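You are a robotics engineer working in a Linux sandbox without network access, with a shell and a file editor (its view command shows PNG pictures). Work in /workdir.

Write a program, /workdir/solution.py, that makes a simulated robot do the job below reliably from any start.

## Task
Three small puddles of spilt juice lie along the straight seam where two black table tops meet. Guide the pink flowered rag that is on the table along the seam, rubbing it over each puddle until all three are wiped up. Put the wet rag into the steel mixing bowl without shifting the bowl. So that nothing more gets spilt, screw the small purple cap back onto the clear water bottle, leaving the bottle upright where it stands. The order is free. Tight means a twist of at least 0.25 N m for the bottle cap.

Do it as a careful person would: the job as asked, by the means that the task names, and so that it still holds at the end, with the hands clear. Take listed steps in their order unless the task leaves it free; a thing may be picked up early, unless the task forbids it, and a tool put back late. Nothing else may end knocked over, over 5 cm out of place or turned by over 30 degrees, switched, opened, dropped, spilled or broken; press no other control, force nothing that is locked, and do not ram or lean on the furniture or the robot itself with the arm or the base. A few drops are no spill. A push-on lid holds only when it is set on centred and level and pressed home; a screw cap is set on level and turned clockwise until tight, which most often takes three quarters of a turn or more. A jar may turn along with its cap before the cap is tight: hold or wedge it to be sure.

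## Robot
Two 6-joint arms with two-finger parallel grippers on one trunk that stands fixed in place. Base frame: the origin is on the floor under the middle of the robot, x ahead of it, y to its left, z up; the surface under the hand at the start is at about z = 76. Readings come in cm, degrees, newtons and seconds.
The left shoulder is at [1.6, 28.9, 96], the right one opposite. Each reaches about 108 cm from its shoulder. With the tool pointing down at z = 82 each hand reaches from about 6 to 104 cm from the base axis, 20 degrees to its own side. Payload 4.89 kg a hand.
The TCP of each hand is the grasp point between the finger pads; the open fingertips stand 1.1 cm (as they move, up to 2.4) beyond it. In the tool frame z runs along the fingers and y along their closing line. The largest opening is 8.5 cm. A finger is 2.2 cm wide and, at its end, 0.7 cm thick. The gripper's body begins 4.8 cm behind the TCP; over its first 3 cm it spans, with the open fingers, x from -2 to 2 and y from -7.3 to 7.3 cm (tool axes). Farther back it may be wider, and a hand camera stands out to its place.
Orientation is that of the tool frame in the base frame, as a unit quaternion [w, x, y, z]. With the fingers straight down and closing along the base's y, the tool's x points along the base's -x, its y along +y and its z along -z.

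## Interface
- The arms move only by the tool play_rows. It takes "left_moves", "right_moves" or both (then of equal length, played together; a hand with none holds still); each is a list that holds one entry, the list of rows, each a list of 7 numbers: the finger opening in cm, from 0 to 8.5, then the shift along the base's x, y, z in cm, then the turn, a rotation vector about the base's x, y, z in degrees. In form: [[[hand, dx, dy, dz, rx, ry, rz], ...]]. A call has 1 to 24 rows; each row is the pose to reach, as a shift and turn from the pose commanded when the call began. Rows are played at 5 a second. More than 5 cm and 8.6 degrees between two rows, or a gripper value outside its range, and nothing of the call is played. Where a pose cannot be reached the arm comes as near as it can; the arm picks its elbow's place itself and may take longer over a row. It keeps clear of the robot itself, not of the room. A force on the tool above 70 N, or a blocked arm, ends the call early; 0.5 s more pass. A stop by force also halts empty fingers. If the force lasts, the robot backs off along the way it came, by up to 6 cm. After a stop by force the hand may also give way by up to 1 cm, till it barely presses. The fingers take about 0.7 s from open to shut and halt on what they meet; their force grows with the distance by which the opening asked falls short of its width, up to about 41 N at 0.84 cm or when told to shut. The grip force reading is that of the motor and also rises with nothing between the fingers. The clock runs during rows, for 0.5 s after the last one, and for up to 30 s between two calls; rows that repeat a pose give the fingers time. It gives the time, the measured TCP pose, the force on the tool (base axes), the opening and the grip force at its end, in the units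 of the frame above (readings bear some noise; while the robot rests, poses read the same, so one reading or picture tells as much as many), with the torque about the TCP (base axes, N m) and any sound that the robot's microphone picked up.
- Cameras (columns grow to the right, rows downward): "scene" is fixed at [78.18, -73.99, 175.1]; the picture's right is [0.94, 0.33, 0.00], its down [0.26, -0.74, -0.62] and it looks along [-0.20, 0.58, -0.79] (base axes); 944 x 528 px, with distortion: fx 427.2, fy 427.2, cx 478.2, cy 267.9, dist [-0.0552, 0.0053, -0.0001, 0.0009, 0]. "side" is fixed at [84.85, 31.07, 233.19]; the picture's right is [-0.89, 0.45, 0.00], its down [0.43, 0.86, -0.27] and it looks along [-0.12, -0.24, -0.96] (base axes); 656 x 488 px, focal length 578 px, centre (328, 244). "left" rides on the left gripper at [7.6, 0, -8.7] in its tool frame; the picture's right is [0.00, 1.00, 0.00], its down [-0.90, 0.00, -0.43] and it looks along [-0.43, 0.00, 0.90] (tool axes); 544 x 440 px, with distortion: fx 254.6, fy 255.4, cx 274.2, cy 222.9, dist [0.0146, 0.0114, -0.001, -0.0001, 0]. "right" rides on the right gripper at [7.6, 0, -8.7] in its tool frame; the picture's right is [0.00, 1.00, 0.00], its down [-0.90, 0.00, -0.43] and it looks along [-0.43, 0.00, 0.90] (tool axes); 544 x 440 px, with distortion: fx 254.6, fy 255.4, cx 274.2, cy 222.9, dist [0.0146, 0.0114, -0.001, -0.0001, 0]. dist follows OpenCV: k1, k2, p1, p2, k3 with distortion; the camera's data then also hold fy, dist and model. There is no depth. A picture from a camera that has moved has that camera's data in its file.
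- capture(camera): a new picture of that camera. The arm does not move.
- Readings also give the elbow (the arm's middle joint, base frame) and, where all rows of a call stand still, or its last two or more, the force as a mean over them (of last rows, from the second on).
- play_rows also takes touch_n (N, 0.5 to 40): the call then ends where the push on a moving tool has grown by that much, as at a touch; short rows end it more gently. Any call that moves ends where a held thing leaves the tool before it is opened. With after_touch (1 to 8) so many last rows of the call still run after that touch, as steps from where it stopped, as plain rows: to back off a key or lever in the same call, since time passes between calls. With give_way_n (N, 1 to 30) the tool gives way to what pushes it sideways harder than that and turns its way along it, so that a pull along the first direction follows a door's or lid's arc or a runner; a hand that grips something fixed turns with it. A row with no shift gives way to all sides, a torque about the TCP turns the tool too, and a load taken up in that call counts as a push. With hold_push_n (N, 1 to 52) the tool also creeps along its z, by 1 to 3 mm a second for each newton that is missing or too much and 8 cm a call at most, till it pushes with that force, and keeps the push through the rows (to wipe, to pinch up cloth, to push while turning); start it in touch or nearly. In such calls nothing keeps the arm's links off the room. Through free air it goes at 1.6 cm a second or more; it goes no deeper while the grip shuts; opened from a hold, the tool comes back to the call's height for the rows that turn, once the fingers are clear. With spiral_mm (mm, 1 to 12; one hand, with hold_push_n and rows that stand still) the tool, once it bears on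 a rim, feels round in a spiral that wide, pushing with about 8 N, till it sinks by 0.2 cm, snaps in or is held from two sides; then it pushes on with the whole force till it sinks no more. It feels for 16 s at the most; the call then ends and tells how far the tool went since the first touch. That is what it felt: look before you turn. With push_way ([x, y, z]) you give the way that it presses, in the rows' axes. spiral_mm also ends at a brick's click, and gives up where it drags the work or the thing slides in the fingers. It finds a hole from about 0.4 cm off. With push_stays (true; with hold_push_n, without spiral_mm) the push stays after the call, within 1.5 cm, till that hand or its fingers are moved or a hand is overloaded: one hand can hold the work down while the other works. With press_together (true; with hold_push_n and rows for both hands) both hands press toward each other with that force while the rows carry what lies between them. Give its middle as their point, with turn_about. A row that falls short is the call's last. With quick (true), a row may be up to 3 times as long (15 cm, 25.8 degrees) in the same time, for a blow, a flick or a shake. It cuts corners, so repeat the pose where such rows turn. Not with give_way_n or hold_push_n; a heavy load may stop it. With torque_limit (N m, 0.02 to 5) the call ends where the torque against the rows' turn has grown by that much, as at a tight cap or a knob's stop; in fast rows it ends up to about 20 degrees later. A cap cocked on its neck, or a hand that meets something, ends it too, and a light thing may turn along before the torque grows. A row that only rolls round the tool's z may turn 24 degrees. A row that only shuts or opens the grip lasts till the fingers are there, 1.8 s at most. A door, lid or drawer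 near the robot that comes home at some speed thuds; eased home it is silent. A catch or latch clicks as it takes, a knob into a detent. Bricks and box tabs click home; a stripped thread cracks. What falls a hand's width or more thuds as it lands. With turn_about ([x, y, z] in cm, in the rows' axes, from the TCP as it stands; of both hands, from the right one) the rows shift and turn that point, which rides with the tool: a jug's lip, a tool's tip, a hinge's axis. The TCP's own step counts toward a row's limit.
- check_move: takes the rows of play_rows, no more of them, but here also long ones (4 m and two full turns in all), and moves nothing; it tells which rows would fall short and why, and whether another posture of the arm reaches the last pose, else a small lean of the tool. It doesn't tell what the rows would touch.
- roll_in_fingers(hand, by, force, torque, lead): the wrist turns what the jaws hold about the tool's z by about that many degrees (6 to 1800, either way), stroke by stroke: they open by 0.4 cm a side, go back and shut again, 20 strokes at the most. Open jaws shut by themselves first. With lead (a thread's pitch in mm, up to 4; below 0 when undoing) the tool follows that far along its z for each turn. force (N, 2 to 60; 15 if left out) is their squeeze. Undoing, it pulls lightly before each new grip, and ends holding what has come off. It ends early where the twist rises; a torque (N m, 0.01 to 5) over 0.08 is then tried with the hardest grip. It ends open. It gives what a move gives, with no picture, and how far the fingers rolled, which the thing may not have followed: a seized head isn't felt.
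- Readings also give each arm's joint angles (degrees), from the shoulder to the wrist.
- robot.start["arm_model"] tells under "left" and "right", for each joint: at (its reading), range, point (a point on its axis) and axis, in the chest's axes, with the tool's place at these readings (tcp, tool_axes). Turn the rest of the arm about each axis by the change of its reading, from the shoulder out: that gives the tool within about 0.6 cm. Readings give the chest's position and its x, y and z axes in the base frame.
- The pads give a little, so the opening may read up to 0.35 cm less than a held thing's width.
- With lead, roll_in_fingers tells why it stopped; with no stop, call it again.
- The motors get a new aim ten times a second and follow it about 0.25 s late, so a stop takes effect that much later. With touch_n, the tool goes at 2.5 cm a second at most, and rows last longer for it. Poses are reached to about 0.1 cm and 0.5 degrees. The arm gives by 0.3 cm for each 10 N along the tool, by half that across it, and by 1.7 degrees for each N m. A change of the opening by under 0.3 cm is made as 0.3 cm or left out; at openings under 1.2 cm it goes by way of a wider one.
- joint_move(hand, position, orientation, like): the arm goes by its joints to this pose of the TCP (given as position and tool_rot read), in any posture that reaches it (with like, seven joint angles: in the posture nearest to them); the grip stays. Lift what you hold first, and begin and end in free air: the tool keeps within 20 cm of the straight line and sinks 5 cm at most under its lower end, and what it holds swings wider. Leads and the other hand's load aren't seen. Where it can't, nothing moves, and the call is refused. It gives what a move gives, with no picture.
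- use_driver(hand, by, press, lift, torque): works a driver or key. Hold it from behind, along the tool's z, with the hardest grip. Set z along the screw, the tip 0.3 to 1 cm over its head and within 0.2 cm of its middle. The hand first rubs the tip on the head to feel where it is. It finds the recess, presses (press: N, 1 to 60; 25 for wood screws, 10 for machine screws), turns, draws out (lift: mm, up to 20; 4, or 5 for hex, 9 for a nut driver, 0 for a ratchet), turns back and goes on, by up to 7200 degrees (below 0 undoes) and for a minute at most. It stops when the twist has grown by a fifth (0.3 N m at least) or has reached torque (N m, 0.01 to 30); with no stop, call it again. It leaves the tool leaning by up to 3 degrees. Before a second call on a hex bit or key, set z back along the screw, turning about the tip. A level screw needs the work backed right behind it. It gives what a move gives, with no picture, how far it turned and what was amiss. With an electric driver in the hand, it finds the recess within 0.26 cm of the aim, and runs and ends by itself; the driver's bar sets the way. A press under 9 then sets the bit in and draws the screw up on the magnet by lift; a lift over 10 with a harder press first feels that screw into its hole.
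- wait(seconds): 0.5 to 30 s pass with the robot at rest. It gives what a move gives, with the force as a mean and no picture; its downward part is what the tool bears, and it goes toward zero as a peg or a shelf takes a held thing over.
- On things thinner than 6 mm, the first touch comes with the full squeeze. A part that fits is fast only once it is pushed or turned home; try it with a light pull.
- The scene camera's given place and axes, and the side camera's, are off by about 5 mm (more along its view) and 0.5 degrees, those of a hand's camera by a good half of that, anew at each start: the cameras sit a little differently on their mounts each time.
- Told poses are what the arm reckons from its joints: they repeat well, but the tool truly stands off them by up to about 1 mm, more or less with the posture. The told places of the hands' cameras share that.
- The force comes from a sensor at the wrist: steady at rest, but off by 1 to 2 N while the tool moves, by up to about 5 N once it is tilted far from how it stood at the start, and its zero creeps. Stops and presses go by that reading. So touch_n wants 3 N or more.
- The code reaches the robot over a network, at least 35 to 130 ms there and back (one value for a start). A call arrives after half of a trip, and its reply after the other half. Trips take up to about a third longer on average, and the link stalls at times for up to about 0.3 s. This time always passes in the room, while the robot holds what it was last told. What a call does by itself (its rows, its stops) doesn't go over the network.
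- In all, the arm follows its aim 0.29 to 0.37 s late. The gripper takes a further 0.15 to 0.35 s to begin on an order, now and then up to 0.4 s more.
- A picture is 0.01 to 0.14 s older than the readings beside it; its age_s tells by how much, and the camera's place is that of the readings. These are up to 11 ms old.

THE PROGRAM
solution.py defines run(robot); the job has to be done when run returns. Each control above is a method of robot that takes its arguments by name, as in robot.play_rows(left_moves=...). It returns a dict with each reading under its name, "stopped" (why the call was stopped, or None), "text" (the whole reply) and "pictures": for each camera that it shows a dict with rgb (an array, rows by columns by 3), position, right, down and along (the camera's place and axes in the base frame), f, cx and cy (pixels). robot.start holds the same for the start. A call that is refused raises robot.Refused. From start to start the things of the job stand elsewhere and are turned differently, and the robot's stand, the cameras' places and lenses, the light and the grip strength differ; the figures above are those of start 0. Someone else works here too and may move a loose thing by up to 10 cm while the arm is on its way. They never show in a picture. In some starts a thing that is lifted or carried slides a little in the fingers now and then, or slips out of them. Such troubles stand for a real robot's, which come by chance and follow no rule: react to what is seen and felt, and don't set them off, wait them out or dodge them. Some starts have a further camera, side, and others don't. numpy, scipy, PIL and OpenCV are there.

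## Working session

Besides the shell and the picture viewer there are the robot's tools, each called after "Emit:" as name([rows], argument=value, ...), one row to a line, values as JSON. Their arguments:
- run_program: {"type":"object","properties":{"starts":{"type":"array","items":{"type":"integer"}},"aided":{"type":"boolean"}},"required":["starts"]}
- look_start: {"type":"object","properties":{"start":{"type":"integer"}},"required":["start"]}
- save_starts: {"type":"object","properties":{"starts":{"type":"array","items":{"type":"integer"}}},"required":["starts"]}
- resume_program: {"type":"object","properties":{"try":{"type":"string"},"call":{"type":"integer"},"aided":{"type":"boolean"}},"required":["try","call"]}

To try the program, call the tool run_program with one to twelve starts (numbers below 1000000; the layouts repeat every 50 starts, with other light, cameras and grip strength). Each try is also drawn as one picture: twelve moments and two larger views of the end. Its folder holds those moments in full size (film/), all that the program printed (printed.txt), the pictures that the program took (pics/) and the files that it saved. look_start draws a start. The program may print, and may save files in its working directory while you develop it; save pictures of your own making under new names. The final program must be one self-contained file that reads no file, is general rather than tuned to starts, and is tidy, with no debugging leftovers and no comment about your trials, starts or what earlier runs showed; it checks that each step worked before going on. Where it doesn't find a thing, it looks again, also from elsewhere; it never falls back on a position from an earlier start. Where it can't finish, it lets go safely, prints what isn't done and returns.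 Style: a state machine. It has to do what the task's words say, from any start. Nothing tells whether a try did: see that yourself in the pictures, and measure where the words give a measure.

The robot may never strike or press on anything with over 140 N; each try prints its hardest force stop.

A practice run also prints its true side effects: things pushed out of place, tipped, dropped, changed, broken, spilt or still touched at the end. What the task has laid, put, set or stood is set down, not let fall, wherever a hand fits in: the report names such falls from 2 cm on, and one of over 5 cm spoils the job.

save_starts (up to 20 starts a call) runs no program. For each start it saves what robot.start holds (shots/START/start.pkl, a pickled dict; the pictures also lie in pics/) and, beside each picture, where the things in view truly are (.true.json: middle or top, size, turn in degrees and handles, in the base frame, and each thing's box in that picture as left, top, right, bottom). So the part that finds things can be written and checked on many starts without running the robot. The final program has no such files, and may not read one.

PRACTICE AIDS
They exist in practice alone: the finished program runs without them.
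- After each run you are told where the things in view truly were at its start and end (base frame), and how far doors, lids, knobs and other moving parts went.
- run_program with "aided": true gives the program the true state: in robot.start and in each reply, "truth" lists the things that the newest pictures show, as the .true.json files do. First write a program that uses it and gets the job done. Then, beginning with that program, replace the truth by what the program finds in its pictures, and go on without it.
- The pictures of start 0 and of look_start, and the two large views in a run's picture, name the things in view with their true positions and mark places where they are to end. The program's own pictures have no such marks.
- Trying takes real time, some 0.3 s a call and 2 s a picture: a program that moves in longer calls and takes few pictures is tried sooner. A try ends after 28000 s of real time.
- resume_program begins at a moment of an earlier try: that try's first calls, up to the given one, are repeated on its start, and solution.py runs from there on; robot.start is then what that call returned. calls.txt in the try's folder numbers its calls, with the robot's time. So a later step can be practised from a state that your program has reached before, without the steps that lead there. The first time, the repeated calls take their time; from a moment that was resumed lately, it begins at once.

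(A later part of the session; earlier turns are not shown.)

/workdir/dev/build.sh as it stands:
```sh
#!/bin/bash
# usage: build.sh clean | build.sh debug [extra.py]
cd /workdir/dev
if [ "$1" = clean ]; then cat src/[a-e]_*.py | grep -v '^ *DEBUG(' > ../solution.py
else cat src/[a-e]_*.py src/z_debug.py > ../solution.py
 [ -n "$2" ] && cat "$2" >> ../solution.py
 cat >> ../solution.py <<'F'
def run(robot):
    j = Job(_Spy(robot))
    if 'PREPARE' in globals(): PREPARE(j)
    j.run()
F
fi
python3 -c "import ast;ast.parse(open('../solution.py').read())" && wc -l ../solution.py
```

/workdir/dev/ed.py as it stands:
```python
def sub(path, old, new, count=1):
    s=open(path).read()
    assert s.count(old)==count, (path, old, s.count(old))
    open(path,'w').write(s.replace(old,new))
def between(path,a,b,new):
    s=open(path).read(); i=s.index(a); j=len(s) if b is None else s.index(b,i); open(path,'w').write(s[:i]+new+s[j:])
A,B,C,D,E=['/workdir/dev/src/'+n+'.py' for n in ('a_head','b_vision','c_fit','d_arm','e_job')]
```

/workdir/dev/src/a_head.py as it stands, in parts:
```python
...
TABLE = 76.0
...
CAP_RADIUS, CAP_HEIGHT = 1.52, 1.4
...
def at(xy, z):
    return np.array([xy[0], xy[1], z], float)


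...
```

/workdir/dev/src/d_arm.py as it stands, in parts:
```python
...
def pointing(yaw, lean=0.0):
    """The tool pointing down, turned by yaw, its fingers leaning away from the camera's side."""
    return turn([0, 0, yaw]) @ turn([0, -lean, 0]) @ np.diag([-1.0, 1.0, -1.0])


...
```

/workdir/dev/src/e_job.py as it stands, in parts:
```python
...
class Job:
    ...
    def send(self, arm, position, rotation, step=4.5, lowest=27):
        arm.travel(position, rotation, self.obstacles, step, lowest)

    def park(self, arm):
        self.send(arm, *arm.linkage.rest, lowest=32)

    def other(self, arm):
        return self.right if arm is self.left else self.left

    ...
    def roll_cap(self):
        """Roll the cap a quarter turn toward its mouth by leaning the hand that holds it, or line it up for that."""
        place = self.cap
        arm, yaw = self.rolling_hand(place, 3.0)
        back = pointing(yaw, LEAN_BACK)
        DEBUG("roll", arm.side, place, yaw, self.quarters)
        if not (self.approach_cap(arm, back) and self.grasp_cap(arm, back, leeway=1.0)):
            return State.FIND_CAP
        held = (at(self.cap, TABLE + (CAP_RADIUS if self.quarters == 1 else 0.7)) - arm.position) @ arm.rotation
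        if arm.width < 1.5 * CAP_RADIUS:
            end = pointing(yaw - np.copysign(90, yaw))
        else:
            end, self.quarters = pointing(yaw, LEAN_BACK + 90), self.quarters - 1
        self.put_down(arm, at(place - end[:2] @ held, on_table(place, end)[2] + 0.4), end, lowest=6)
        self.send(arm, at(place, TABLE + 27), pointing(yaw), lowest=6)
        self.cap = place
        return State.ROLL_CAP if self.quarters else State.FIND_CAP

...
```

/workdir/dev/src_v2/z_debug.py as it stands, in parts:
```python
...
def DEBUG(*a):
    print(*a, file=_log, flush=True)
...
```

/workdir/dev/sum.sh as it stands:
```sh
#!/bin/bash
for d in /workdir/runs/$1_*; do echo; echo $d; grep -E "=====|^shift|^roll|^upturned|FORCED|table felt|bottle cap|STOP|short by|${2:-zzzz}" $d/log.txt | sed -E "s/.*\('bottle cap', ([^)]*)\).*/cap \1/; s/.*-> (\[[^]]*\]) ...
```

```bash
cd /workdir/dev; python3 - <<'P'
from ed import *
sub(E,'''        DEBUG("roll", arm.side, place, yaw, self.quarters)
        if not (self.approach_cap''','''        DEBUG("roll", arm.side, place, yaw, self.quarters)
        self.park(self.other(arm))
        self.send(arm, at(place, TABLE + 27), pointing(yaw))
        if not (self.approach_cap''')
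sub(E,'''TABLE + (CAP_RADIUS if self.quarters == 1 else 0.7)) - arm.position) @ arm.rotation''','''TABLE + middle) - arm.position) @ arm.rotation''')
sub(E,'''        held = (at(self.cap, TABLE + middle)''','''        middle = CAP_RADIUS if self.quarters == 1 else CAP_HEIGHT / 2
        held = (at(self.cap, TABLE + middle)''')
P
./build.sh debug; awk 'length>120' src/[a-e]_*.py
```

```text
1378 ../solution.py
```

Emit:
run_program(starts=[31,16,34,35], aided=true)

```text
start 31: the program ran to its end; ended at 336 s after 184 calls; force stops 0; side effects: none; picture: runs/032_start31/film.png
truly, at the start (base frame, cm): spare flowered rag middle [96.3, -47.1, 76.7], its own corners [[97.7, -32.9, 76.1], [90.5, -47.9, 76.2], [94.2, -60.9, 76.2], [99.5, -45.6, 78.5]], 41% lying open; steel mixing bowl middle [62.1, -14.4, 82.2], turned -13.0 degrees; water bottle middle [92.2, 36.1, 87.8], turned 38.0 degrees; bucket lid middle [60.6, 45.3, 103.8], turned 90.0 degrees; bottle cap middle [62.0, 17.0, 76.7], turned 90.0 degrees; red bucket middle [60.6, 45.3, 88.8], turned 90.0 degrees
truly, at the end (base frame, cm): spare flowered rag middle [62.4, -14.6, 78.6], its own corners [[58.6, -20.2, 77.8], [62.1, -23.4, 80.5], [66.1, -12.5, 77.6], [64.2, -7.9, 78.0]], 14% lying open; steel mixing bowl middle [62.1, -14.4, 82.2], turned -13.0 degrees; water bottle middle [92.3, 36.1, 87.8], turned 37.0 degrees; bucket lid middle [60.6, 45.3, 103.8], turned 90.0 degrees; red bucket middle [60.6, 45.3, 88.8], turned 90.0 degrees
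truly, parts that move: carton lid turns from 0 (shut) to 115 (open) degrees: -0 at the start, -0 to -0 on the way, -0 at the end
Not done: the puddles are not wiped up.

start 16: the program ran to its end; ended at 252 s after 153 calls; force stops 0; side effects: none; picture: runs/032_start16/film.png
truly, at the start (base frame, cm): spare flowered rag middle [91.3, -42.1, 76.7], its own corners [[92.7, -27.9, 76.1], [85.5, -42.9, 76.2], [89.2, -55.9, 76.2], [94.5, -40.6, 78.5]], 41% lying open; steel mixing bowl middle [59.7, -14.9, 82.2], turned -175.0 degrees; water bottle middle [87.2, 41.1, 87.8], turned 38.0 degrees; bucket lid middle [55.6, 50.3, 103.8], turned 90.0 degrees; bottle cap middle [57.0, 22.0, 76.7], turned 90.0 degrees; red bucket middle [55.6, 50.3, 88.8], turned 90.0 degrees
truly, at the end (base frame, cm): spare flowered rag middle [58.9, -14.0, 78.8], its own corners [[58.0, -19.8, 76.4], [55.1, -21.2, 79.2], [62.7, -14.4, 76.5], [56.0, -11.8, 76.4]], 15% lying open; steel mixing bowl middle [59.7, -14.9, 82.2], turned -175.0 degrees; water bottle middle [87.2, 41.2, 87.8], turned 37.0 degrees; bucket lid middle [55.6, 50.3, 103.8], turned 90.0 degrees; red bucket middle [55.6, 50.3, 88.8], turned 90.0 degrees
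truly, parts that move: carton lid turns from 0 (shut) to 115 (open) degrees: -0 at the start, -0 to -0 on the way, -0 at the end
The job is done.

start 34: the program ran to its end; ended at 244 s after 146 calls; force stops 0; side effects: none; picture: runs/032_start34/film.png
truly, at the start (base frame, cm): spare flowered rag middle [96.3, -47.1, 76.7], its own corners [[97.7, -32.9, 76.1], [90.5, -47.9, 76.2], [94.2, -60.9, 76.2], [99.5, -45.6, 78.5]], 41% lying open; steel mixing bowl middle [67.3, -17.7, 82.2], turned 76.0 degrees; water bottle middle [92.2, 36.1, 87.8], turned 38.0 degrees; bucket lid middle [60.6, 45.3, 103.8], turned 90.0 degrees; bottle cap middle [62.0, 17.0, 76.7], turned 90.0 degrees; red bucket middle [60.6, 45.3, 88.8], turned 90.0 degrees
truly, at the end (base frame, cm): spare flowered rag middle [67.3, -17.7, 79.0], its own corners [[64.1, -22.4, 76.6], [66.2, -26.9, 80.8], [69.8, -19.6, 76.5], [66.1, -9.5, 79.6]], 17% lying open; steel mixing bowl middle [67.3, -17.7, 82.2], turned 76.0 degrees; water bottle middle [92.2, 36.1, 87.8], turned 35.0 degrees; bucket lid middle [60.6, 45.3, 103.8], turned 90.0 degrees; torn wrapper middle [87.1, 6.4, 76.0], its own corners [[89.1, 2.7, 76.0], [87.9, 10.4, 76.0], [85.1, 10.0, 76.1], [86.3, 2.3, 76.0]], 100% lying open; red bucket middle [60.6, 45.3, 88.8], turned 90.0 degrees
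truly, parts that move: carton lid turns from 0 (shut) to 115 (open) degrees: -0 at the start, -0 to -0 on the way, -0 at the end; glaze pail handle turns from 0 (shut) to 236 (open) degrees: -0 at the start, -0 to -0 on the way, -0 at the end
The job is done.

start 35: the program ran to its end; ended at 259 s after 162 calls; force stops 0; side effects: none; picture: runs/032_start35/film.png
truly, at the start (base frame, cm): spare flowered rag middle [96.3, -47.1, 76.7], its own corners [[97.7, -32.9, 76.1], [90.5, -47.9, 76.2], [94.2, -60.9, 76.2], [99.5, -45.6, 78.5]], 41% lying open; steel mixing bowl middle [69.9, -8.7, 82.2], turned 174.0 degrees; water bottle middle [92.2, 36.1, 87.8], turned 38.0 degrees; bucket lid middle [60.6, 45.3, 103.8], turned 90.0 degrees; bottle cap middle [62.0, 17.0, 76.7], turned 90.0 degrees; red bucket middle [60.6, 45.3, 88.8], turned 90.0 degrees
truly, at the end (base frame, cm): spare flowered rag middle [69.3, -8.7, 78.8], its own corners [[69.9, -14.1, 76.4], [67.0, -16.7, 81.4], [71.3, -7.9, 76.5], [70.5, -0.4, 79.4]], 16% lying open; steel mixing bowl middle [69.9, -8.7, 82.2], turned 174.0 degrees; water bottle middle [92.2, 36.0, 87.8], turned 36.0 degrees; bucket lid middle [60.6, 45.3, 103.8], turned 90.0 degrees; torn wrapper middle [87.1, 6.4, 76.0], its own corners [[89.1, 2.7, 76.0], [87.9, 10.4, 76.0], [85.1, 10.0, 76.1], [86.3, 2.3, 76.0]], 100% lying open; birthday candle pack middle [81.7, 15.9, 76.9], turned 90.0 degrees; red bucket middle [60.6, 45.3, 88.8], turned 90.0 degrees; rear old tape scrap middle [99.5, -0.5, 79.0], turned 34.0 degrees; bottle cap middle [92.2, 36.0, 99.2], turned -113.0 degrees
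truly, parts that move: carton lid turns from 0 (shut) to 115 (open) degrees: -0 at the start, -0 to -0 on the way, -0 at the end
The job is done.
```

```bash
cd /workdir; dev/sum.sh 032 'juice left|twist|rag in bowl|peck|wears' | cut -c1-330
```

```text
/workdir/runs/032_start16

 survey|
 find_bottle|wears cap 0.010000000000000002|
 find_cap|
 shift_cap|cap [57.0, 22.0, 76.7], 90.0, 0|upturned [3.25 3.15] 0.01|cap [57.0, 22.0, 76.7], 90.0, 0|upturned [3.  3.5] 0.01|shift right [57.213 22.095] -0.0 [53. 11.] 0|table felt 0.01999999999999602|
 take_cap|cap [52.8, 11.0, 76.7], 90.0, 0|upturned [3.2  3.25] -0.0|cap [52.8, 11.0, 76.7], 90.0, 0|upturned [3.15 3.65] 0.02|table felt 0.030000000000001137|cap [52.8, 11.0, 76.7], 90.0, 0|
 aim_cap|cap [87.5, 37.0, 101.2], 90.0, 0|cap [87.3, 41.3, 101.2], 20.0, 0|cap [87.4, 41.3, 101.2], 65.0, 0|cap [87.3, 41.3, 101.2], 115.0, 0|cap [87.3, 41.3, 101.2], 160.0, 0|
 seat_cap|cap [87.2, 41.2, 99.5], 130.0, 0|peck [-0.02  0.07] [-0.079  0.056 -0.865] True|
 start_thread|
 run_down|cap [87.1, 41.3, 99.4], 50.0, 0|twist 30 0.11 False 219.7543000407397|
 run_down|cap [87.2, 41.3, 99.2], -89.0, 0|twist 30 0.11 True 252.63213791068546|
 tighten|cap [87.2, 41.2, 99.2], -121.0, 0|twist 61 0.33 True 260.3524987780441|
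 check_cap|cap [87.2, 41.2, 99.2], -129.0, 0|wears cap 10.920000000000002|
 find_rag|
 take_rag|
 wipe|
 check_seam|juice left 0.0|
 stow_rag|
 check_bowl|rag in bowl 332.0099999999937 0.0|
/workdir/runs/032_start31

 survey|
 find_bottle|wears cap 0.06000000000000001|
 find_cap|
 shift_cap|cap [62.0, 17.0, 76.7], 90.0, 0|upturned [3.1 3.1] 0.01|cap [62.0, 17.0, 76.7], 90.0, 0|upturned [2.97 3.39] 0.01|shift right [61.548 16.609] -29.999999999999996 [53.  7.] 0|table felt -0.03999999999999204|
 take_cap|cap [53.3, 7.0, 76.7], 122.0, 0|upturned [3.05 3.1 ] 0.0|cap [53.3, 7.0, 76.7], 122.0, 0|upturned [3.15 3.15] 0.01|table felt 0.010000000000005116|cap [53.5, 6.7, 76.7], 122.0, 0|
 aim_cap|cap [92.6, 32.6, 101.6], 167.0, 2|cap [92.5, 36.7, 101.6], 98.0, 1|cap [92.3, 36.6, 101.7], 142.0, 1|cap [92.4, 36.6, 102.0], -167.0, 1|cap [92.3, 36.5, 101.9], -122.0, 1|cap [92.3, 36.5, 101.9], -123.0, 1|
 seat_cap|cap [92.2, 36.1, 99.4], -152.0, 0|peck [-0.02  0.07] [-0.009  0.061 -0.77 ] True|
 start_thread|
 run_down|cap [92.3, 36.2, 99.4], 128.0, 0|twist 30 0.11 False 219.34126207269892|
 run_down|cap [92.3, 36.2, 99.2], -10.0, 0|twist 30 0.11 True 254.18643109272205|
 tighten|cap [92.3, 36.1, 99.2], -44.0, 0|twist 61 0.33 True 262.71081712186304|
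 check_cap|cap [92.3, 36.1, 99.2], -52.0, 0|wears cap 9.090000000000002|
 find_rag|
 take_rag|
 wipe|
 check_seam|juice left 3.3200000000000007|
 wipe|
 check_seam|juice left 1.3200000000000003|
 wipe|
 check_seam|juice left 1.5200000000000002|
 stow_rag|
 check_bowl|rag in bowl 252.3599999999952 0.0|
/workdir/runs/032_start34

 survey|
 find_bottle|wears cap 0.0|
 find_cap|
 shift_cap|cap [62.0, 17.0, 76.7], 90.0, 0|upturned [3.2 3.1] 0.0|cap [62.0, 17.0, 76.7], 90.0, 0|upturned [2.9  3.35] 0.03|shift right [61.815 17.059] -0.0 [61.  5.] 0|table felt -0.10999999999999943|
 take_cap|cap [61.2, 5.0, 76.7], 90.0, 0|upturned [3.01 3.18] 0.0|cap [61.2, 5.0, 76.7], 90.0, 0|upturned [3.05 3.48] 0.01|table felt 0.030000000000001137|cap [61.4, 4.8, 76.7], 91.0, 0|
 aim_cap|cap [92.0, 32.5, 101.2], 136.0, 1|cap [92.1, 36.6, 101.1], 66.0, 2|cap [92.1, 36.5, 101.2], 110.0, 1|cap [92.1, 36.6, 101.3], 161.0, 1|cap [92.1, 36.5, 101.3], -154.0, 0|cap [92.1, 36.5, 101.2], -154.0, 0|
 seat_cap|cap [92.0, 36.0, 99.5], 176.0, 1|peck [-0.02  0.07] [-0.099  0.064 -0.73 ] True|
 start_thread|
 run_down|cap [92.1, 36.2, 99.4], 96.0, 0|twist 30 0.11 False 219.7539197555454|
 run_down|cap [92.1, 36.1, 99.2], -43.0, 0|twist 30 0.11 True 249.99599193031892|
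 tighten|cap [92.2, 36.1, 99.2], -73.0, 0|twist 61 0.33 True 261.59807847462184|
 check_cap|cap [92.2, 36.1, 99.2], -85.0, 0|wears cap 9.760000000000002|
 find_rag|
 take_rag|
 wipe|
 check_seam|juice left 0.0|
 stow_rag|
 check_bowl|rag in bowl 299.4299999999943 0.0|
/workdir/runs/032_start35

 survey|
 find_bottle|wears cap 0.0|
 find_cap|
 shift_cap|cap [62.0, 17.0, 76.7], 90.0, 0|upturned [3.1 3.2] 0.01|cap [62.0, 17.0, 76.7], 90.0, 0|upturned [3.5  3.05] 0.0|shift right [62.242 16.77 ] -15.000000000000002 [53.  7.] 0|table felt -0.009999999999990905|
 take_cap|cap [52.7, 7.0, 76.7], 104.0, 0|upturned [3.15 3.1 ] -0.0|cap [52.7, 7.0, 76.7], 104.0, 0|upturned [2.9 3.4] 0.03|table felt -0.03999999999999204|cap [52.6, 7.0, 76.7], 104.0, 0|
 aim_cap|cap [92.1, 32.4, 101.1], 104.0, 1|cap [92.2, 36.2, 101.1], 34.0, 1|cap [92.1, 36.2, 101.2], 79.0, 1|cap [92.2, 36.2, 101.2], 129.0, 0|cap [92.3, 36.2, 101.3], 178.0, 1|
 seat_cap|cap [92.2, 36.0, 100.2], 148.0, 0|peck [-0.02  0.07] [-0.006 -0.001 -0.08 ] True|cap [92.2, 36.0, 99.4], 148.0, 0|peck [-0.02  0.1 ] [-0.018  0.05  -0.87 ] True|
 start_thread|
 run_down|cap [92.1, 36.0, 99.4], 68.0, 0|twist 30 0.11 False 219.71554791330578|
 run_down|cap [92.1, 36.0, 99.2], -71.0, 0|twist 30 0.11 True 250.51420658625545|
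 tighten|cap [92.2, 36.0, 99.2], -105.0, 0|twist 61 0.33 True 258.87781596397946|
 check_cap|cap [92.2, 36.0, 99.2], -113.0, 0|wears cap 8.990000000000002|
 find_rag|
 take_rag|
 wipe|
 check_seam|juice left 0.0|
 stow_rag|
 check_bowl|cap [92.2, 36.0, 99.2], -113.0, 0|rag in bowl 358.2899999999932 0.0|
```

View /workdir/runs/032_start31/film.png

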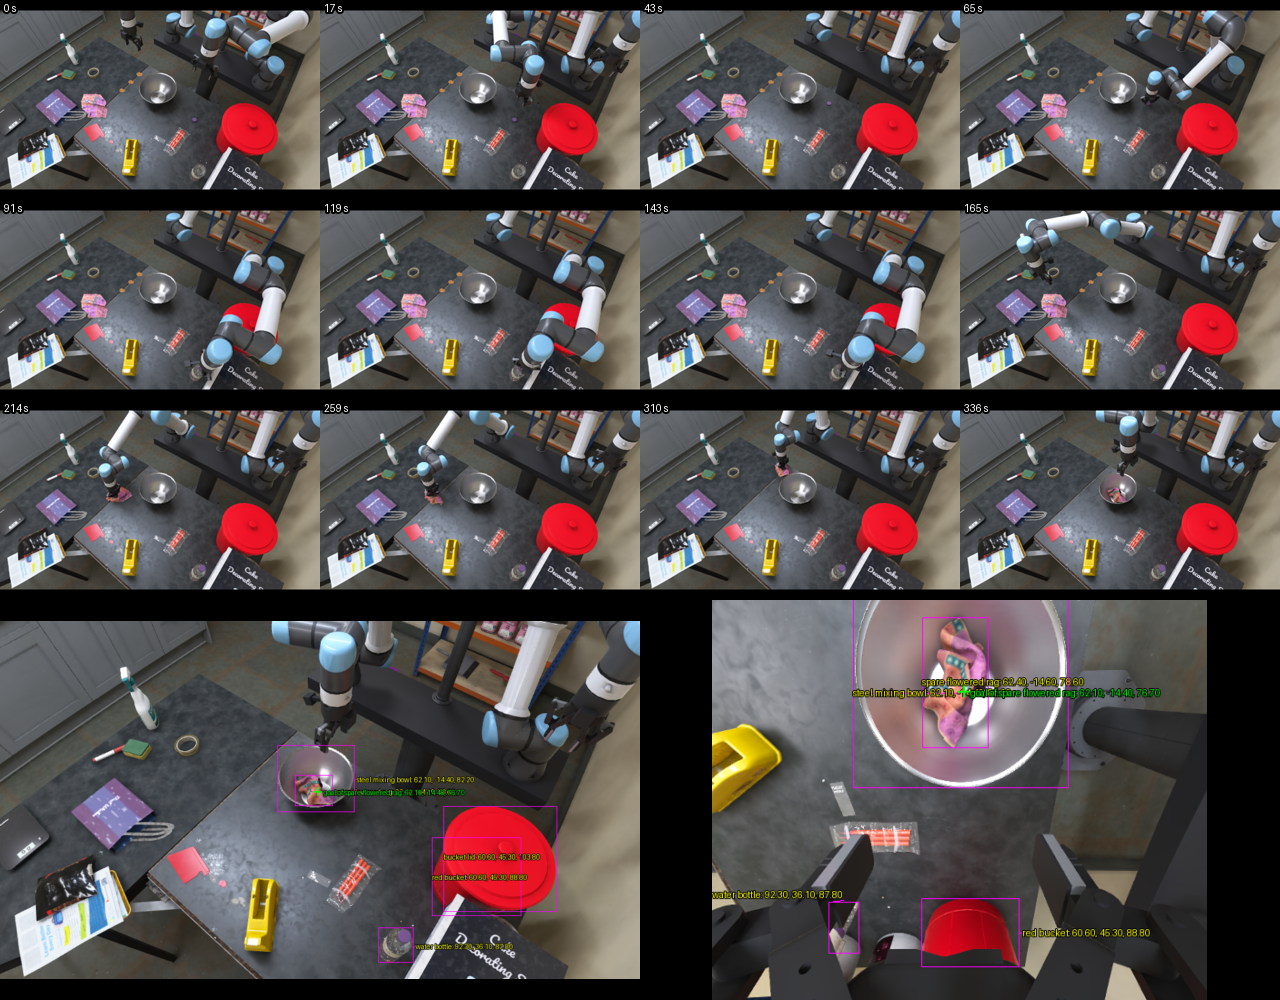

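```bash
cd /workdir; sed -n '/===== find_rag/,$p' runs/032_start31/log.txt | cut -c1-260; ls runs/032_start31/pics | tail -30; cat dev/common.py
```

```text
===== find_rag
routes [3.0]
[104] 155.0 l 2x[5.2, 0.0, 0.0, 4.82, -0.78, -3.92, -0.0]  -> [92.22, 25.03, 108.01] yaw 89.9 lean [8.6, -1.9] F [0.1, 0.1, -0.1] T [-0.01, -0.01, 0.0] w 5.21 g 0.1 
[105] 158.5 l 14x[5.2, -54.23, 16.99, 15.99, 8.28, 5.35, -89.8]  -> [37.95, 42.0, 123.97] yaw -0.1 lean [0.5, -0.2] F [0.2, -0.6, -0.6] T [0.1, 0.02, 0.01] w 5.21 g 0.1 
[106] 160.3 r 4x[6.0, 0.0, 0.0, 0.0, 0.0, 0.0, 0.0]  -> [38.06, -41.96, 123.96] yaw -0.3 lean [-0.3, 0.0] F [-0.5, 0.2, -0.6] T [-0.03, -0.07, 0.01] w 5.99 g 0.1 
[107] capture right ('spare flower', [96.3, -47.1, 76.7], None, None) ('steel mixing', [62.1, -14.4, 82.2], -13.0, 0) ('water bottle', [92.3, 36.1, 87.8], 37.0, 0)
[108] capture scene ('spare flower', [96.3, -47.1, 76.7], None, None) ('steel mixing', [62.1, -14.4, 82.2], -13.0, 0) ('water bottle', [92.3, 36.1, 87.8], 37.0, 0)
[109] capture side ('spare flower', [96.3, -47.1, 76.7], None, None) ('steel mixing', [62.1, -14.4, 82.2], -13.0, 0) ('water bottle', [92.3, 36.1, 87.8], 37.0, 0)
===== take_rag
routes [3.0]
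routes [3.0]
[110] 164.8 r 13x[6.0, 53.99, -4.15, -21.96, 0.0, -0.34, 0.34]  -> [91.98, -46.11, 102.07] yaw 0.2 lean [-0.1, -0.1] F [-0.7, 0.4, 0.0] T [-0.07, -0.09, 0.0] w 5.99 g 0.1 
[111] capture right ('spare flower', [96.3, -47.1, 76.7], None, None) ('steel mixing', [62.1, -14.4, 82.2], -13.0, 0) ('water bottle', [92.3, 36.1, 87.8], 37.0, 0)
[112] capture scene ('spare flower', [96.3, -47.1, 76.7], None, None) ('steel mixing', [62.1, -14.4, 82.2], -13.0, 0) ('water bottle', [92.3, 36.1, 87.8], 37.0, 0)
routes [3.0]
[113] 166.8 r 1x[6.0, 3.52, -0.39, 0.93, -0.22, -7.11, -0.22]  -> [95.54, -46.53, 102.92] yaw -0.2 lean [6.9, -0.2] F [-0.6, 1.0, -0.2] T [-0.16, -0.11, -0.03] w 5.99 g 0.1 
[114] 168.2 r 4x[6.0, -0.04, 0.03, -17.92, 0.23, 6.88, 0.23]  -> [95.54, -46.44, 85.04] yaw 0.1 lean [0.5, -0.1] F [-0.2, 0.5, 0.4] T [-0.07, -0.04, 0.01] w 5.99 g 0.0 
[115] capture right ('spare flower', [96.3, -47.1, 76.7], None, None) ('steel mixing', [62.1, -14.4, 82.2], -13.0, 0) ('water bottle', [92.3, 36.1, 87.8], 37.0, 0)
[116] 169.2 r 1x[6.0, -0.04, -0.06, -3.04, 0.11, 0.46, -0.11]  -> [95.44, -46.5, 81.99] yaw 0.1 lean [0.1, 0.3] F [-0.7, 0.3, 0.0] T [-0.05, -0.1, 0.0] w 5.99 g 0.0 
[117] 171.7 r 6x[6.0, 0.06, 0.0, -5.99, 0.0, 0.0, 0.0] {'touch_n': 4} -> [95.57, -46.53, 78.04] yaw 0.1 lean [0.1, 0.2] F [-0.8, 0.0, 1.1] T [-0.05, -0.1, 0.0] w 5.99 g 0.2 STOP stopped in row 5 (right hand): the force on the tool changed by as much as was ask
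[118] 173.2 r 4x[6.0, 0.0, 0.0, 0.0, 0.0, 0.0, 0.0] {'hold_push_n': 6} -> [95.56, -46.57, 77.98] yaw 0.1 lean [0.3, -0.1] F [-0.6, 0.2, 6.3] T [-0.14, -0.08, 0.0] w 6.08 g 1.6 
[119] 180.3 r 8x[0.0, 0.0, 0.0, 0.0, 0.0, 0.0, 0.0] {'hold_push_n': 6} -> [95.61, -46.59, 78.54] yaw -0.0 lean [0.0, -0.1] F [0.1, -1.0, 6.3] T [-0.07, -0.02, -0.01] w 0.36 g 8.5 
[120] 182.9 r 9x[0.0, -0.11, 0.09, 24.46, -0.24, -6.99, 0.01]  -> [95.43, -46.42, 102.67] yaw -0.0 lean [6.8, 0.1] F [-0.3, 1.2, 0.1] T [-0.17, -0.03, -0.02] w 0.31 g 7.2 
===== wipe
routes [3.0]
[121] 186.1 r 12x[0.0, -14.18, 5.93, 0.33, -5.4, 5.22, 89.89]  -> [81.21, -40.51, 102.97] yaw 89.8 lean [0.0, 0.2] F [-0.4, 0.2, -0.2] T [-0.03, -0.06, 0.0] w 0.31 g 7.4 
[122] capture right ('spare flower', [81.1, -40.4, 96.4], None, None) ('steel mixing', [62.1, -14.4, 82.2], -13.0, 0) ('water bottle', [92.3, 36.1, 87.8], 37.0, 0)
[123] capture scene ('spare flower', [81.0, -40.4, 96.4], None, None) ('steel mixing', [62.1, -14.4, 82.2], -13.0, 0) ('water bottle', [92.3, 36.1, 87.8], 37.0, 0)
lanes {np.float64(-3.0): np.float64(11.876997117212511), np.float64(-2.5): np.float64(11.377133341953503), np.float64(-2.0): np.float64(10.877274444425765), np.float64(-1.5): np.float64(10.37742069134713), np.float64(-1.0): np.float64(9.877572369239157), np.fl
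[124] 188.5 r 7x[0.0, 0.04, 0.02, -21.47, -0.16, 0.0, 0.16]  -> [81.3, -40.49, 81.54] yaw 89.8 lean [0.0, 0.2] F [-0.8, 0.9, 0.1] T [-0.12, -0.12, -0.01] w 0.31 g 6.7 
[125] 190.6 r 6x[0.0, -0.05, 0.0, -5.54, 0.0, 0.0, 0.0] {'touch_n': 4} -> [81.31, -40.45, 79.03] yaw 89.8 lean [0.1, 0.1] F [-0.3, 0.6, 1.9] T [-0.07, -0.02, -0.01] w 0.31 g 7.0 STOP stopped in row 4 (right hand): the force on the tool changed by as much as wa
[126] 195.8 r 23x[0.0, -33.1, -0.09, 0.0, 0.0, 0.0, 0.0] {'hold_push_n': 8} -> [48.28, -40.56, 78.89] yaw 89.8 lean [0.5, 0.2] F [3.2, 0.4, 8.3] T [-0.03, -0.1, -0.01] w 0.31 g 7.5 
[127] 200.9 r 22x[0.0, 32.97, 0.07, 0.0, 0.0, 0.0, 0.0] {'hold_push_n': 8} -> [81.02, -40.55, 78.86] yaw 89.9 lean [-0.1, 0.1] F [-3.1, -0.7, 7.6] T [0.03, 0.06, 0.01] w 0.31 g 7.0 
[128] 201.8 r 1x[0.0, 0.23, -1.44, 0.0, 0.0, 0.0, 0.0] {'hold_push_n': 8} -> [81.41, -41.83, 78.85] yaw 90.0 lean [0.2, 0.2] F [-1.0, 3.5, 7.0] T [-0.06, -0.1, 0.0] w 0.31 g 7.4 
[129] 207.0 r 23x[0.0, -33.2, -0.21, 0.0, 0.0, 0.0, 0.0] {'hold_push_n': 8} -> [48.29, -42.17, 78.84] yaw 89.8 lean [0.5, 0.2] F [3.3, 0.6, 8.8] T [0.03, -0.07, -0.02] w 0.31 g 7.0 
[130] 208.3 r 3x[0.0, -0.09, 3.13, 0.0, 0.0, 0.0, 0.0] {'hold_push_n': 8} -> [48.08, -39.14, 78.82] yaw 89.9 lean [0.2, -0.2] F [0.2, -3.4, 8.6] T [-0.05, -0.04, 0.01] w 0.31 g 7.6 
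[131] 213.5 r 23x[0.0, 33.17, 0.15, 0.0, 0.0, 0.0, 0.0] {'hold_push_n': 8} -> [81.18, -38.9, 78.77] yaw 89.8 lean [0.0, 0.0] F [-3.0, -0.6, 6.8] T [-0.03, -0.06, -0.01] w 0.31 g 7.4 
[132] 214.6 r 2x[0.0, 0.07, -1.59, 0.0, 0.0, 0.0, 0.0] {'hold_push_n': 8} -> [81.36, -40.31, 78.74] yaw 90.0 lean [0.2, 0.2] F [-0.3, 3.5, 7.9] T [-0.08, -0.04, 0.0] w 0.31 g 7.5 
[133] 219.9 r 23x[0.0, -33.15, -0.23, 0.0, 0.0, 0.0, 0.0] {'hold_push_n': 8} -> [48.29, -40.75, 78.77] yaw 89.9 lean [0.4, 0.1] F [2.0, 0.6, 8.1] T [-0.02, -0.18, -0.02] w 0.31 g 7.0 
[134] 224.9 r 22x[0.0, 32.96, 0.26, 0.0, 0.0, 0.0, 0.0] {'hold_push_n': 8} -> [81.03, -40.47, 78.74] yaw 89.9 lean [0.0, 0.0] F [-3.3, -0.6, 9.0] T [0.04, 0.01, -0.01] w 0.31 g 7.3 
[135] 227.0 r 7x[0.0, 0.0, 0.0, 24.26, 0.0, 0.0, 0.08]  -> [81.11, -40.42, 102.66] yaw 89.9 lean [0.1, 0.1] F [-0.1, 0.2, -0.7] T [-0.03, -0.02, 0.0] w 0.31 g 7.7 
===== check_seam
routes [3.0]
[136] 228.9 r 6x[0.0, -16.4, 13.91, 7.34, -0.08, 0.08, 0.08]  -> [64.72, -26.55, 109.94] yaw 90.3 lean [0.4, -0.4] F [-0.4, -0.2, -0.2] T [0.02, -0.06, -0.01] w 0.31 g 6.7 
[137] capture right ('spare flower', [64.9, -26.5, 103.7], None, None) ('steel mixing', [62.1, -14.4, 82.2], -13.0, 0) ('water bottle', [92.3, 36.1, 87.8], 37.0, 0)
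juice left 3.3200000000000007
===== wipe
routes [3.0]
[138] 230.8 r 6x[0.0, 16.53, -13.94, -6.94, 0.41, 0.41, -0.32]  -> [81.28, -40.47, 103.07] yaw 90.0 lean [-0.4, 0.2] F [-0.6, 0.9, -0.2] T [-0.14, -0.1, -0.01] w 0.31 g 7.7 
[139] capture right ('spare flower', [81.0, -40.3, 96.8], None, None) ('steel mixing', [62.1, -14.4, 82.2], -13.0, 0) ('water bottle', [92.3, 36.1, 87.8], 37.0, 0)
[140] capture scene ('spare flower', [81.1, -40.3, 96.7], None, None) ('steel mixing', [62.1, -14.4, 82.2], -13.0, 0) ('water bottle', [92.3, 36.1, 87.8], 37.0, 0)
lanes {np.float64(-3.0): np.float64(11.876997117212511), np.float64(-2.5): np.float64(11.377133341953503), np.float64(-2.0): np.float64(10.877274444425765), np.float64(-1.5): np.float64(10.37742069134713), np.float64(-1.0): np.float64(9.877572369239157), np.fl
[141] 233.2 r 7x[0.0, -0.03, -0.02, -21.57, -0.24, -0.41, -0.0]  -> [81.27, -40.49, 81.52] yaw 90.0 lean [0.2, 0.2] F [-0.2, 0.1, 0.3] T [-0.03, -0.04, -0.01] w 0.31 g 7.2 
[142] 235.1 r 6x[0.0, -0.02, 0.0, -5.52, 0.0, 0.0, 0.0] {'touch_n': 4} -> [81.26, -40.5, 79.5] yaw 89.8 lean [0.2, 0.2] F [0.4, -0.1, 1.5] T [0.05, 0.03, 0.0] w 0.31 g 6.9 STOP stopped in row 4 (right hand): the force on the tool changed by as much as was aske
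[143] 240.3 r 23x[0.0, -33.05, -0.04, 0.0, 0.0, 0.0, 0.0] {'hold_push_n': 8} -> [48.2, -40.51, 78.89] yaw 89.8 lean [0.6, 0.2] F [3.0, 0.5, 8.0] T [0.0, -0.09, -0.02] w 0.31 g 7.5 
[144] 245.6 r 23x[0.0, 33.05, 0.02, 0.0, 0.0, 0.0, 0.0] {'hold_push_n': 8} -> [81.13, -40.53, 78.9] yaw 90.0 lean [0.1, 0.2] F [-2.5, 0.1, 7.0] T [-0.01, 0.03, 0.01] w 0.31 g 7.2 
[145] 246.4 r 1x[0.0, 0.12, -1.46, 0.0, 0.0, 0.0, 0.0] {'hold_push_n': 8} -> [81.36, -41.83, 78.91] yaw 90.0 lean [0.4, 0.4] F [-0.9, 2.8, 7.6] T [0.09, -0.1, 0.0] w 0.31 g 7.6 
[146] 251.7 r 23x[0.0, -33.15, -0.21, 0.0, 0.0, 0.0, 0.0] {'hold_push_n': 8} -> [48.24, -42.18, 78.9] yaw 89.9 lean [0.6, 0.2] F [3.2, 0.4, 8.5] T [0.09, -0.03, -0.02] w 0.31 g 7.4 
[147] 253.0 r 3x[0.0, -0.04, 3.14, 0.0, 0.0, 0.0, 0.0] {'hold_push_n': 8} -> [48.1, -39.1, 78.89] yaw 89.8 lean [0.4, -0.1] F [-0.6, -3.0, 8.8] T [-0.04, -0.11, -0.02] w 0.31 g 7.4 
[148] 258.2 r 23x[0.0, 33.15, 0.11, 0.0, 0.0, 0.0, 0.0] {'hold_push_n': 8} -> [81.2, -38.93, 78.89] yaw 90.0 lean [0.2, 0.2] F [-3.1, 0.5, 7.3] T [-0.05, -0.02, 0.0] w 0.31 g 6.6 
[149] 259.3 r 2x[0.0, 0.05, -1.56, 0.0, 0.0, 0.0, 0.0] {'hold_push_n': 8} -> [81.37, -40.35, 78.87] yaw 90.0 lean [0.4, 0.4] F [-0.5, 3.3, 7.4] T [-0.01, -0.05, 0.01] w 0.31 g 6.8 
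[150] 264.6 r 23x[0.0, -33.16, -0.19, 0.0, 0.0, 0.0, 0.0] {'hold_push_n': 8} -> [48.24, -40.73, 78.88] yaw 89.8 lean [0.6, 0.2] F [2.0, 0.3, 8.4] T [0.03, -0.2, -0.02] w 0.31 g 7.4 
[151] 269.8 r 23x[0.0, 33.01, 0.24, 0.0, 0.0, 0.0, 0.0] {'hold_push_n': 8} -> [81.1, -40.43, 78.88] yaw 90.0 lean [0.1, 0.2] F [-3.5, -0.8, 8.4] T [0.06, -0.03, 0.02] w 0.31 g 6.8 
[152] 271.9 r 7x[0.0, 0.0, 0.0, 24.12, -0.24, 0.08, -0.0]  -> [81.18, -40.45, 102.61] yaw 89.9 lean [-0.0, -0.2] F [0.2, 0.3, -0.4] T [-0.06, 0.03, -0.01] w 0.31 g 6.9 
===== check_seam
routes [3.0]
[153] 273.7 r 6x[0.0, -16.47, 13.94, 7.39, 0.16, -0.0, 0.08]  -> [64.75, -26.45, 109.98] yaw 89.9 lean [0.1, -0.2] F [-0.4, 0.2, -0.8] T [-0.04, -0.06, 0.0] w 0.31 g 7.0 
[154] capture right ('spare flower', [65.0, -26.4, 103.5], None, None) ('steel mixing', [62.1, -14.4, 82.2], -13.0, 0) ('water bottle', [92.3, 36.1, 87.8], 37.0, 0)
juice left 1.3200000000000003
===== wipe
routes [3.0]
[155] 275.7 r 6x[0.0, 16.5, -14.04, -6.98, 0.24, 0.08, 0.08]  -> [81.2, -40.55, 103.03] yaw 90.0 lean [-0.1, 0.2] F [0.0, 0.9, -0.3] T [-0.13, 0.01, -0.01] w 0.31 g 6.9 
[156] capture right ('spare flower', [80.7, -40.4, 96.6], None, None) ('steel mixing', [62.1, -14.4, 82.2], -13.0, 0) ('water bottle', [92.3, 36.1, 87.8], 37.0, 0)
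[157] capture scene ('spare flower', [80.8, -40.4, 96.6], None, None) ('steel mixing', [62.1, -14.4, 82.2], -13.0, 0) ('water bottle', [92.3, 36.1, 87.8], 37.0, 0)
lanes {np.float64(-3.0): np.float64(11.477092177377362), np.float64(-2.5): np.float64(10.977232034174406), np.float64(-2.0): np.float64(10.47737697149331), np.float64(-1.5): np.float64(9.977527271249333), np.float64(-1.0): np.float64(9.477683236605174), np.flo
[158] 278.1 r 7x[0.0, 0.05, 0.06, -21.53, -0.24, -0.08, -0.0]  -> [81.26, -40.5, 81.6] yaw 90.0 lean [0.0, -0.2] F [-0.2, 0.3, 0.4] T [-0.05, -0.03, 0.0] w 0.31 g 7.2 
[159] 280.0 r 6x[0.0, -0.01, 0.01, -5.6, 0.0, 0.0, 0.0] {'touch_n': 4} -> [81.35, -40.47, 79.26] yaw 90.0 lean [0.1, -0.1] F [-0.8, 0.6, 3.0] T [-0.04, -0.04, 0.0] w 0.31 g 6.5 STOP stopped in row 4 (right hand): the force on the tool changed by as much as was
[160] 285.3 r 23x[0.0, -33.14, -0.07, 0.0, 0.0, 0.0, 0.0] {'hold_push_n': 8} -> [48.29, -40.58, 79.1] yaw 89.8 lean [0.5, -0.2] F [2.8, 0.8, 8.3] T [-0.09, -0.08, -0.01] w 0.31 g 7.0 
[161] 290.4 r 22x[0.0, 32.96, 0.09, 0.0, 0.0, 0.0, 0.0] {'hold_push_n': 8} -> [81.06, -40.44, 78.84] yaw 90.0 lean [-0.1, -0.1] F [-2.4, -0.4, 7.3] T [0.02, 0.08, 0.0] w 0.31 g 7.4 
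[162] 291.5 r 2x[0.0, 0.19, -1.55, 0.0, 0.0, 0.0, 0.0] {'hold_push_n': 8} -> [81.34, -41.84, 78.8] yaw 90.0 lean [0.2, 0.1] F [-1.2, 3.4, 8.1] T [0.02, -0.05, -0.02] w 0.31 g 7.6 
[163] 296.8 r 23x[0.0, -33.13, -0.2, 0.0, 0.0, 0.0, 0.0] {'hold_push_n': 8} -> [48.3, -42.2, 78.77] yaw 89.9 lean [0.5, -0.2] F [2.8, 0.2, 8.2] T [0.03, -0.06, -0.02] w 0.31 g 7.4 
[164] 298.1 r 3x[0.0, -0.1, 3.16, 0.0, 0.0, 0.0, 0.0] {'hold_push_n': 8} -> [48.09, -39.16, 78.78] yaw 89.9 lean [0.2, -0.4] F [-0.5, -3.3, 8.9] T [-0.02, -0.06, 0.0] w 0.31 g 6.8 
[165] 303.3 r 23x[0.0, 33.16, 0.17, 0.0, 0.0, 0.0, 0.0] {'hold_push_n': 8} -> [81.15, -38.9, 78.79] yaw 90.0 lean [0.1, -0.1] F [-3.2, -0.1, 6.7] T [0.0, -0.02, 0.0] w 0.31 g 7.3 
[166] 304.4 r 2x[0.0, 0.1, -1.59, 0.0, 0.0, 0.0, 0.0] {'hold_push_n': 8} -> [81.36, -40.31, 78.75] yaw 90.0 lean [0.2, 0.1] F [-0.2, 3.3, 8.3] T [0.01, -0.03, -0.01] w 0.31 g 6.9 
[167] 309.6 r 23x[0.0, -33.15, -0.23, 0.0, 0.0, 0.0, 0.0] {'hold_push_n': 8} -> [48.3, -40.67, 78.75] yaw 89.9 lean [0.4, -0.1] F [3.2, 0.6, 8.7] T [-0.03, -0.03, -0.02] w 0.31 g 7.4 
[168] 314.7 r 22x[0.0, 32.95, 0.18, 0.0, 0.0, 0.0, 0.0] {'hold_push_n': 8} -> [81.08, -40.5, 78.78] yaw 90.0 lean [0.1, -0.1] F [-3.3, -0.2, 6.9] T [-0.08, -0.03, 0.01] w 0.31 g 7.3 
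[169] 316.8 r 7x[0.0, 0.0, 0.0, 24.22, 0.08, 0.08, -0.0]  -> [81.1, -40.48, 102.64] yaw 90.0 lean [0.1, -0.1] F [-0.1, 0.3, -1.3] T [-0.05, -0.02, 0.0] w 0.31 g 7.0 
===== check_seam
routes [3.0]
[170] 318.6 r 6x[0.0, -16.39, 13.97, 7.36, 0.08, 0.08, -0.0]  -> [64.7, -26.53, 110.02] yaw 89.9 lean [0.2, -0.2] F [-0.6, 0.1, -0.9] T [-0.02, -0.09, 0.01] w 0.31 g 6.8 
[171] capture right ('spare flower', [64.8, -26.4, 103.8], None, None) ('steel mixing', [62.1, -14.4, 82.2], -13.0, 0) ('water bottle', [92.3, 36.1, 87.8], 37.0, 0)
juice left 1.5200000000000002
===== stow_rag
routes [3.0]
[172] 320.2 r 4x[0.0, -1.7, 11.53, -1.02, 0.16, 0.16, 0.08]  -> [62.98, -14.94, 108.97] yaw 89.9 lean [-0.2, 0.1] F [-0.3, -1.4, 0.0] T [0.18, -0.05, 0.01] w 0.31 g 7.0 
[173] capture right ('spare flower', [62.8, -14.8, 102.8], None, None) ('steel mixing', [62.1, -14.4, 82.2], -13.0, 0) ('water bottle', [92.3, 36.1, 87.8], 37.0, 0)
[174] capture scene ('spare flower', [62.8, -14.8, 102.8], None, None) ('steel mixing', [62.1, -14.4, 82.2], -13.0, 0) ('water bottle', [92.3, 36.1, 87.8], 37.0, 0)
routes [3.0]
[175] 321.4 r 2x[0.0, -0.15, 0.17, -6.97, -0.08, -0.24, 0.08]  -> [62.84, -14.8, 102.02] yaw 90.3 lean [-0.2, 0.2] F [0.5, 0.3, -0.1] T [-0.04, 0.07, 0.0] w 0.31 g 6.7 
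[176] capture right ('spare flower', [62.8, -14.7, 95.8], None, None) ('steel mixing', [62.1, -14.4, 82.2], -13.0, 0) ('water bottle', [92.3, 36.1, 87.8], 37.0, 0)
[177] capture scene ('spare flower', [62.7, -14.7, 95.8], None, None) ('steel mixing', [62.1, -14.4, 82.2], -13.0, 0) ('water bottle', [92.3, 36.1, 87.8], 37.0, 0)
[178] 329.9 r 10x[0.0, -0.24, 0.02, -19.02, -0.16, -0.16, -0.32] {'touch_n': 4} -> [62.65, -14.84, 82.93] yaw 89.9 lean [0.1, -0.2] F [-0.1, -0.6, 0.0] T [0.07, -0.01, 0.01] w 0.31 g 7.1 
[179] 332.1 r 4x[5.0, 0.0, 0.0, 0.0, 0.0, 0.0, 0.0]  -> [62.65, -14.84, 82.94] yaw 89.9 lean [0.2, -0.2] F [-0.5, -0.5, 0.2] T [0.07, -0.08, 0.02] w 4.96 g 0.1 
[180] 333.8 r 5x[5.0, -0.05, 0.06, 13.06, 0.16, 0.16, 0.08]  -> [62.57, -14.75, 96.04] yaw 89.9 lean [0.2, 0.3] F [-0.5, 0.0, -0.4] T [0.0, -0.07, -0.01] w 4.96 g 0.1 
===== check_bowl
routes [3.0]
[181] 334.9 r 2x[8.5, 0.0, 0.0, 6.96, 0.0, 0.0, 0.0]  -> [62.59, -14.75, 103.03] yaw 89.9 lean [0.2, 0.3] F [-0.5, 0.0, -0.1] T [-0.01, -0.08, -0.01] w 8.51 g 0.1 
[182] 336.1 r 3x[8.5, 0.01, 7.97, 8.97, -0.32, 0.16, 0.08]  -> [62.58, -6.79, 111.99] yaw 89.8 lean [-0.2, -0.2] F [0.5, -0.7, -0.3] T [0.1, 0.06, 0.0] w 8.51 g 0.0 
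[183] capture right ('spare flower', [62.4, -14.6, 78.6], None, None) ('steel mixing', [62.1, -14.4, 82.2], -13.0, 0) ('water bottle', [92.3, 36.1, 87.8], 37.0, 0)
[184] capture scene ('spare flower', [62.4, -14.6, 78.6], None, None) ('steel mixing', [62.1, -14.4, 82.2], -13.0, 0) ('water bottle', [92.3, 36.1, 87.8], 37.0, 0)
rag in bowl 252.3599999999952 0.0
144_right.json
144_right.png
145_scene.json
145_scene.png
162_right.json
162_right.png
164_right.json
164_right.png
165_scene.json
165_scene.png
182_right.json
182_right.png
184_right.json
184_right.png
185_scene.json
185_scene.png
201_right.json
201_right.png
203_right.json
203_right.png
204_scene.json
204_scene.png
206_right.json
206_right.png
207_scene.json
207_scene.png
213_right.json
213_right.png
214_scene.json
214_scene.png
import pickle, json, glob, numpy as np, cv2, os
def load(n):
    s=pickle.load(open(f'/workdir/shots/{n}/start.pkl','rb'))
    t={}
    for f in glob.glob(f'/workdir/shots/{n}/pics/*.true.json'):
        for th in json.load(open(f))['things']:
            t[th['name']]=th
    return s,t
def pics(s):
    return s['pictures'] if 'pictures' in s else {k:s[k] for k in ('scene','side','left','right') if k in s}
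def save(name,rgb): cv2.imwrite(name,cv2.cvtColor(np.ascontiguousarray(rgb),cv2.COLOR_RGB2BGR))
def sheet(ims,cols):
    h=max(i.shape[0] for i in ims);w=max(i.shape[1] for i in ims)
    rows=(len(ims)+cols-1)//cols
    S=np.zeros((rows*h,cols*w,3),np.uint8)
    for k,i in enumerate(ims):
        S[k//cols*h:k//cols*h+i.shape[0],k%cols*w:k%cols*w+i.shape[1]]=i
    return S
def proj(p,X):
    X=np.atleast_2d(np.asarray(X,float))-p['position']
    z=X@p['along'];x=X@p['right']/z;y=X@p['down']/z
    d=p.get('dist')
    if d is not None:
        k1,k2,p1,p2,k3=d;r2=x*x+y*y;g=1+k1*r2+k2*r2**2+k3*r2**3
        x,y=x*g+2*p1*x*y+p2*(r2+2*x*x),y*g+p1*(r2+2*y*y)+2*p2*x*y
    return np.stack([p['f']*x+p['cx'],p.get('fy',p['f'])*y+p['cy']],1)
def ray(p,uv):
    uv=np.atleast_2d(np.asarray(uv,float))
    K=np.array([[p['f'],0,p['cx']],[0,p.get('fy',p['f']),p['cy']],[0,0,1]])
    d=np.array(p.get('dist',np.zeros(5)),float)
    n=cv2.undistortPoints(uv.reshape(-1,1,2),K,d).reshape(-1,2)
    r=n[:,:1]*np.array(p['right'])+n[:,1:]*np.array(p['down'])+np.array(p['along'])
    return r/np.linalg.norm(r,axis=1,keepdims=True)
def onz(p,uv,z):
    r=ray(p,uv);return p['position']+r*((z-p['position'][2])/r[:,2])[:,None]
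def crop(p,X,half,sc):
    u,v=proj(p,X)[0]
    M=np.array([[sc,0,-sc*(u-half)],[0,sc,-sc*(v-half)]])
    return cv2.warpAffine(p['rgb'],M,(int(2*half*sc),int(2*half*sc)),flags=cv2.INTER_CUBIC)
def tri(obs):
    A=np.zeros((3,3));b=np.zeros(3)
    for o,r in obs:
        M=np.eye(3)-np.outer(r,r);A+=M;b+=M@o
    return np.linalg.solve(A,b)
def loadpic(path):
    p=json.load(open(path[:-4]+'.json'))
    for k in('position','right','down','along'):p[k]=np.array(p[k],float)
    p['rgb']=cv2.cvtColor(cv2.imread(path),cv2.COLOR_BGR2RGB);p['name']=os.path.basename(path)[:-4];return p
def runpics(run,cam='*'):
    return [loadpic(f) for f in sorted(glob.glob(f'/workdir/runs/{run}/pics/*_{cam}.png'))]
def lab(p,sc=1):
    im=cv2.resize(p['rgb'],None,fx=sc,fy=sc,interpolation=cv2.INTER_AREA if sc<1 else cv2.INTER_CUBIC).copy()
    cv2.putText(im,p['name'],(5,15),0,0.5,(255,255,0));return im
def ortho(p,x0,x1,y0,y1,res,z=76.):
    xs=np.arange(x0,x1,res);ys=np.arange(y0,y1,res)
    G=np.stack(np.meshgrid(xs,ys[::-1]),-1).reshape(-1,2)
    uv=proj(p,np.c_[G,np.full(len(G),z)]).reshape(len(ys),len(xs),2).astype(np.float32)
    return cv2.remap(p['rgb'],uv[...,0],uv[...,1],cv2.INTER_CUBIC)
```

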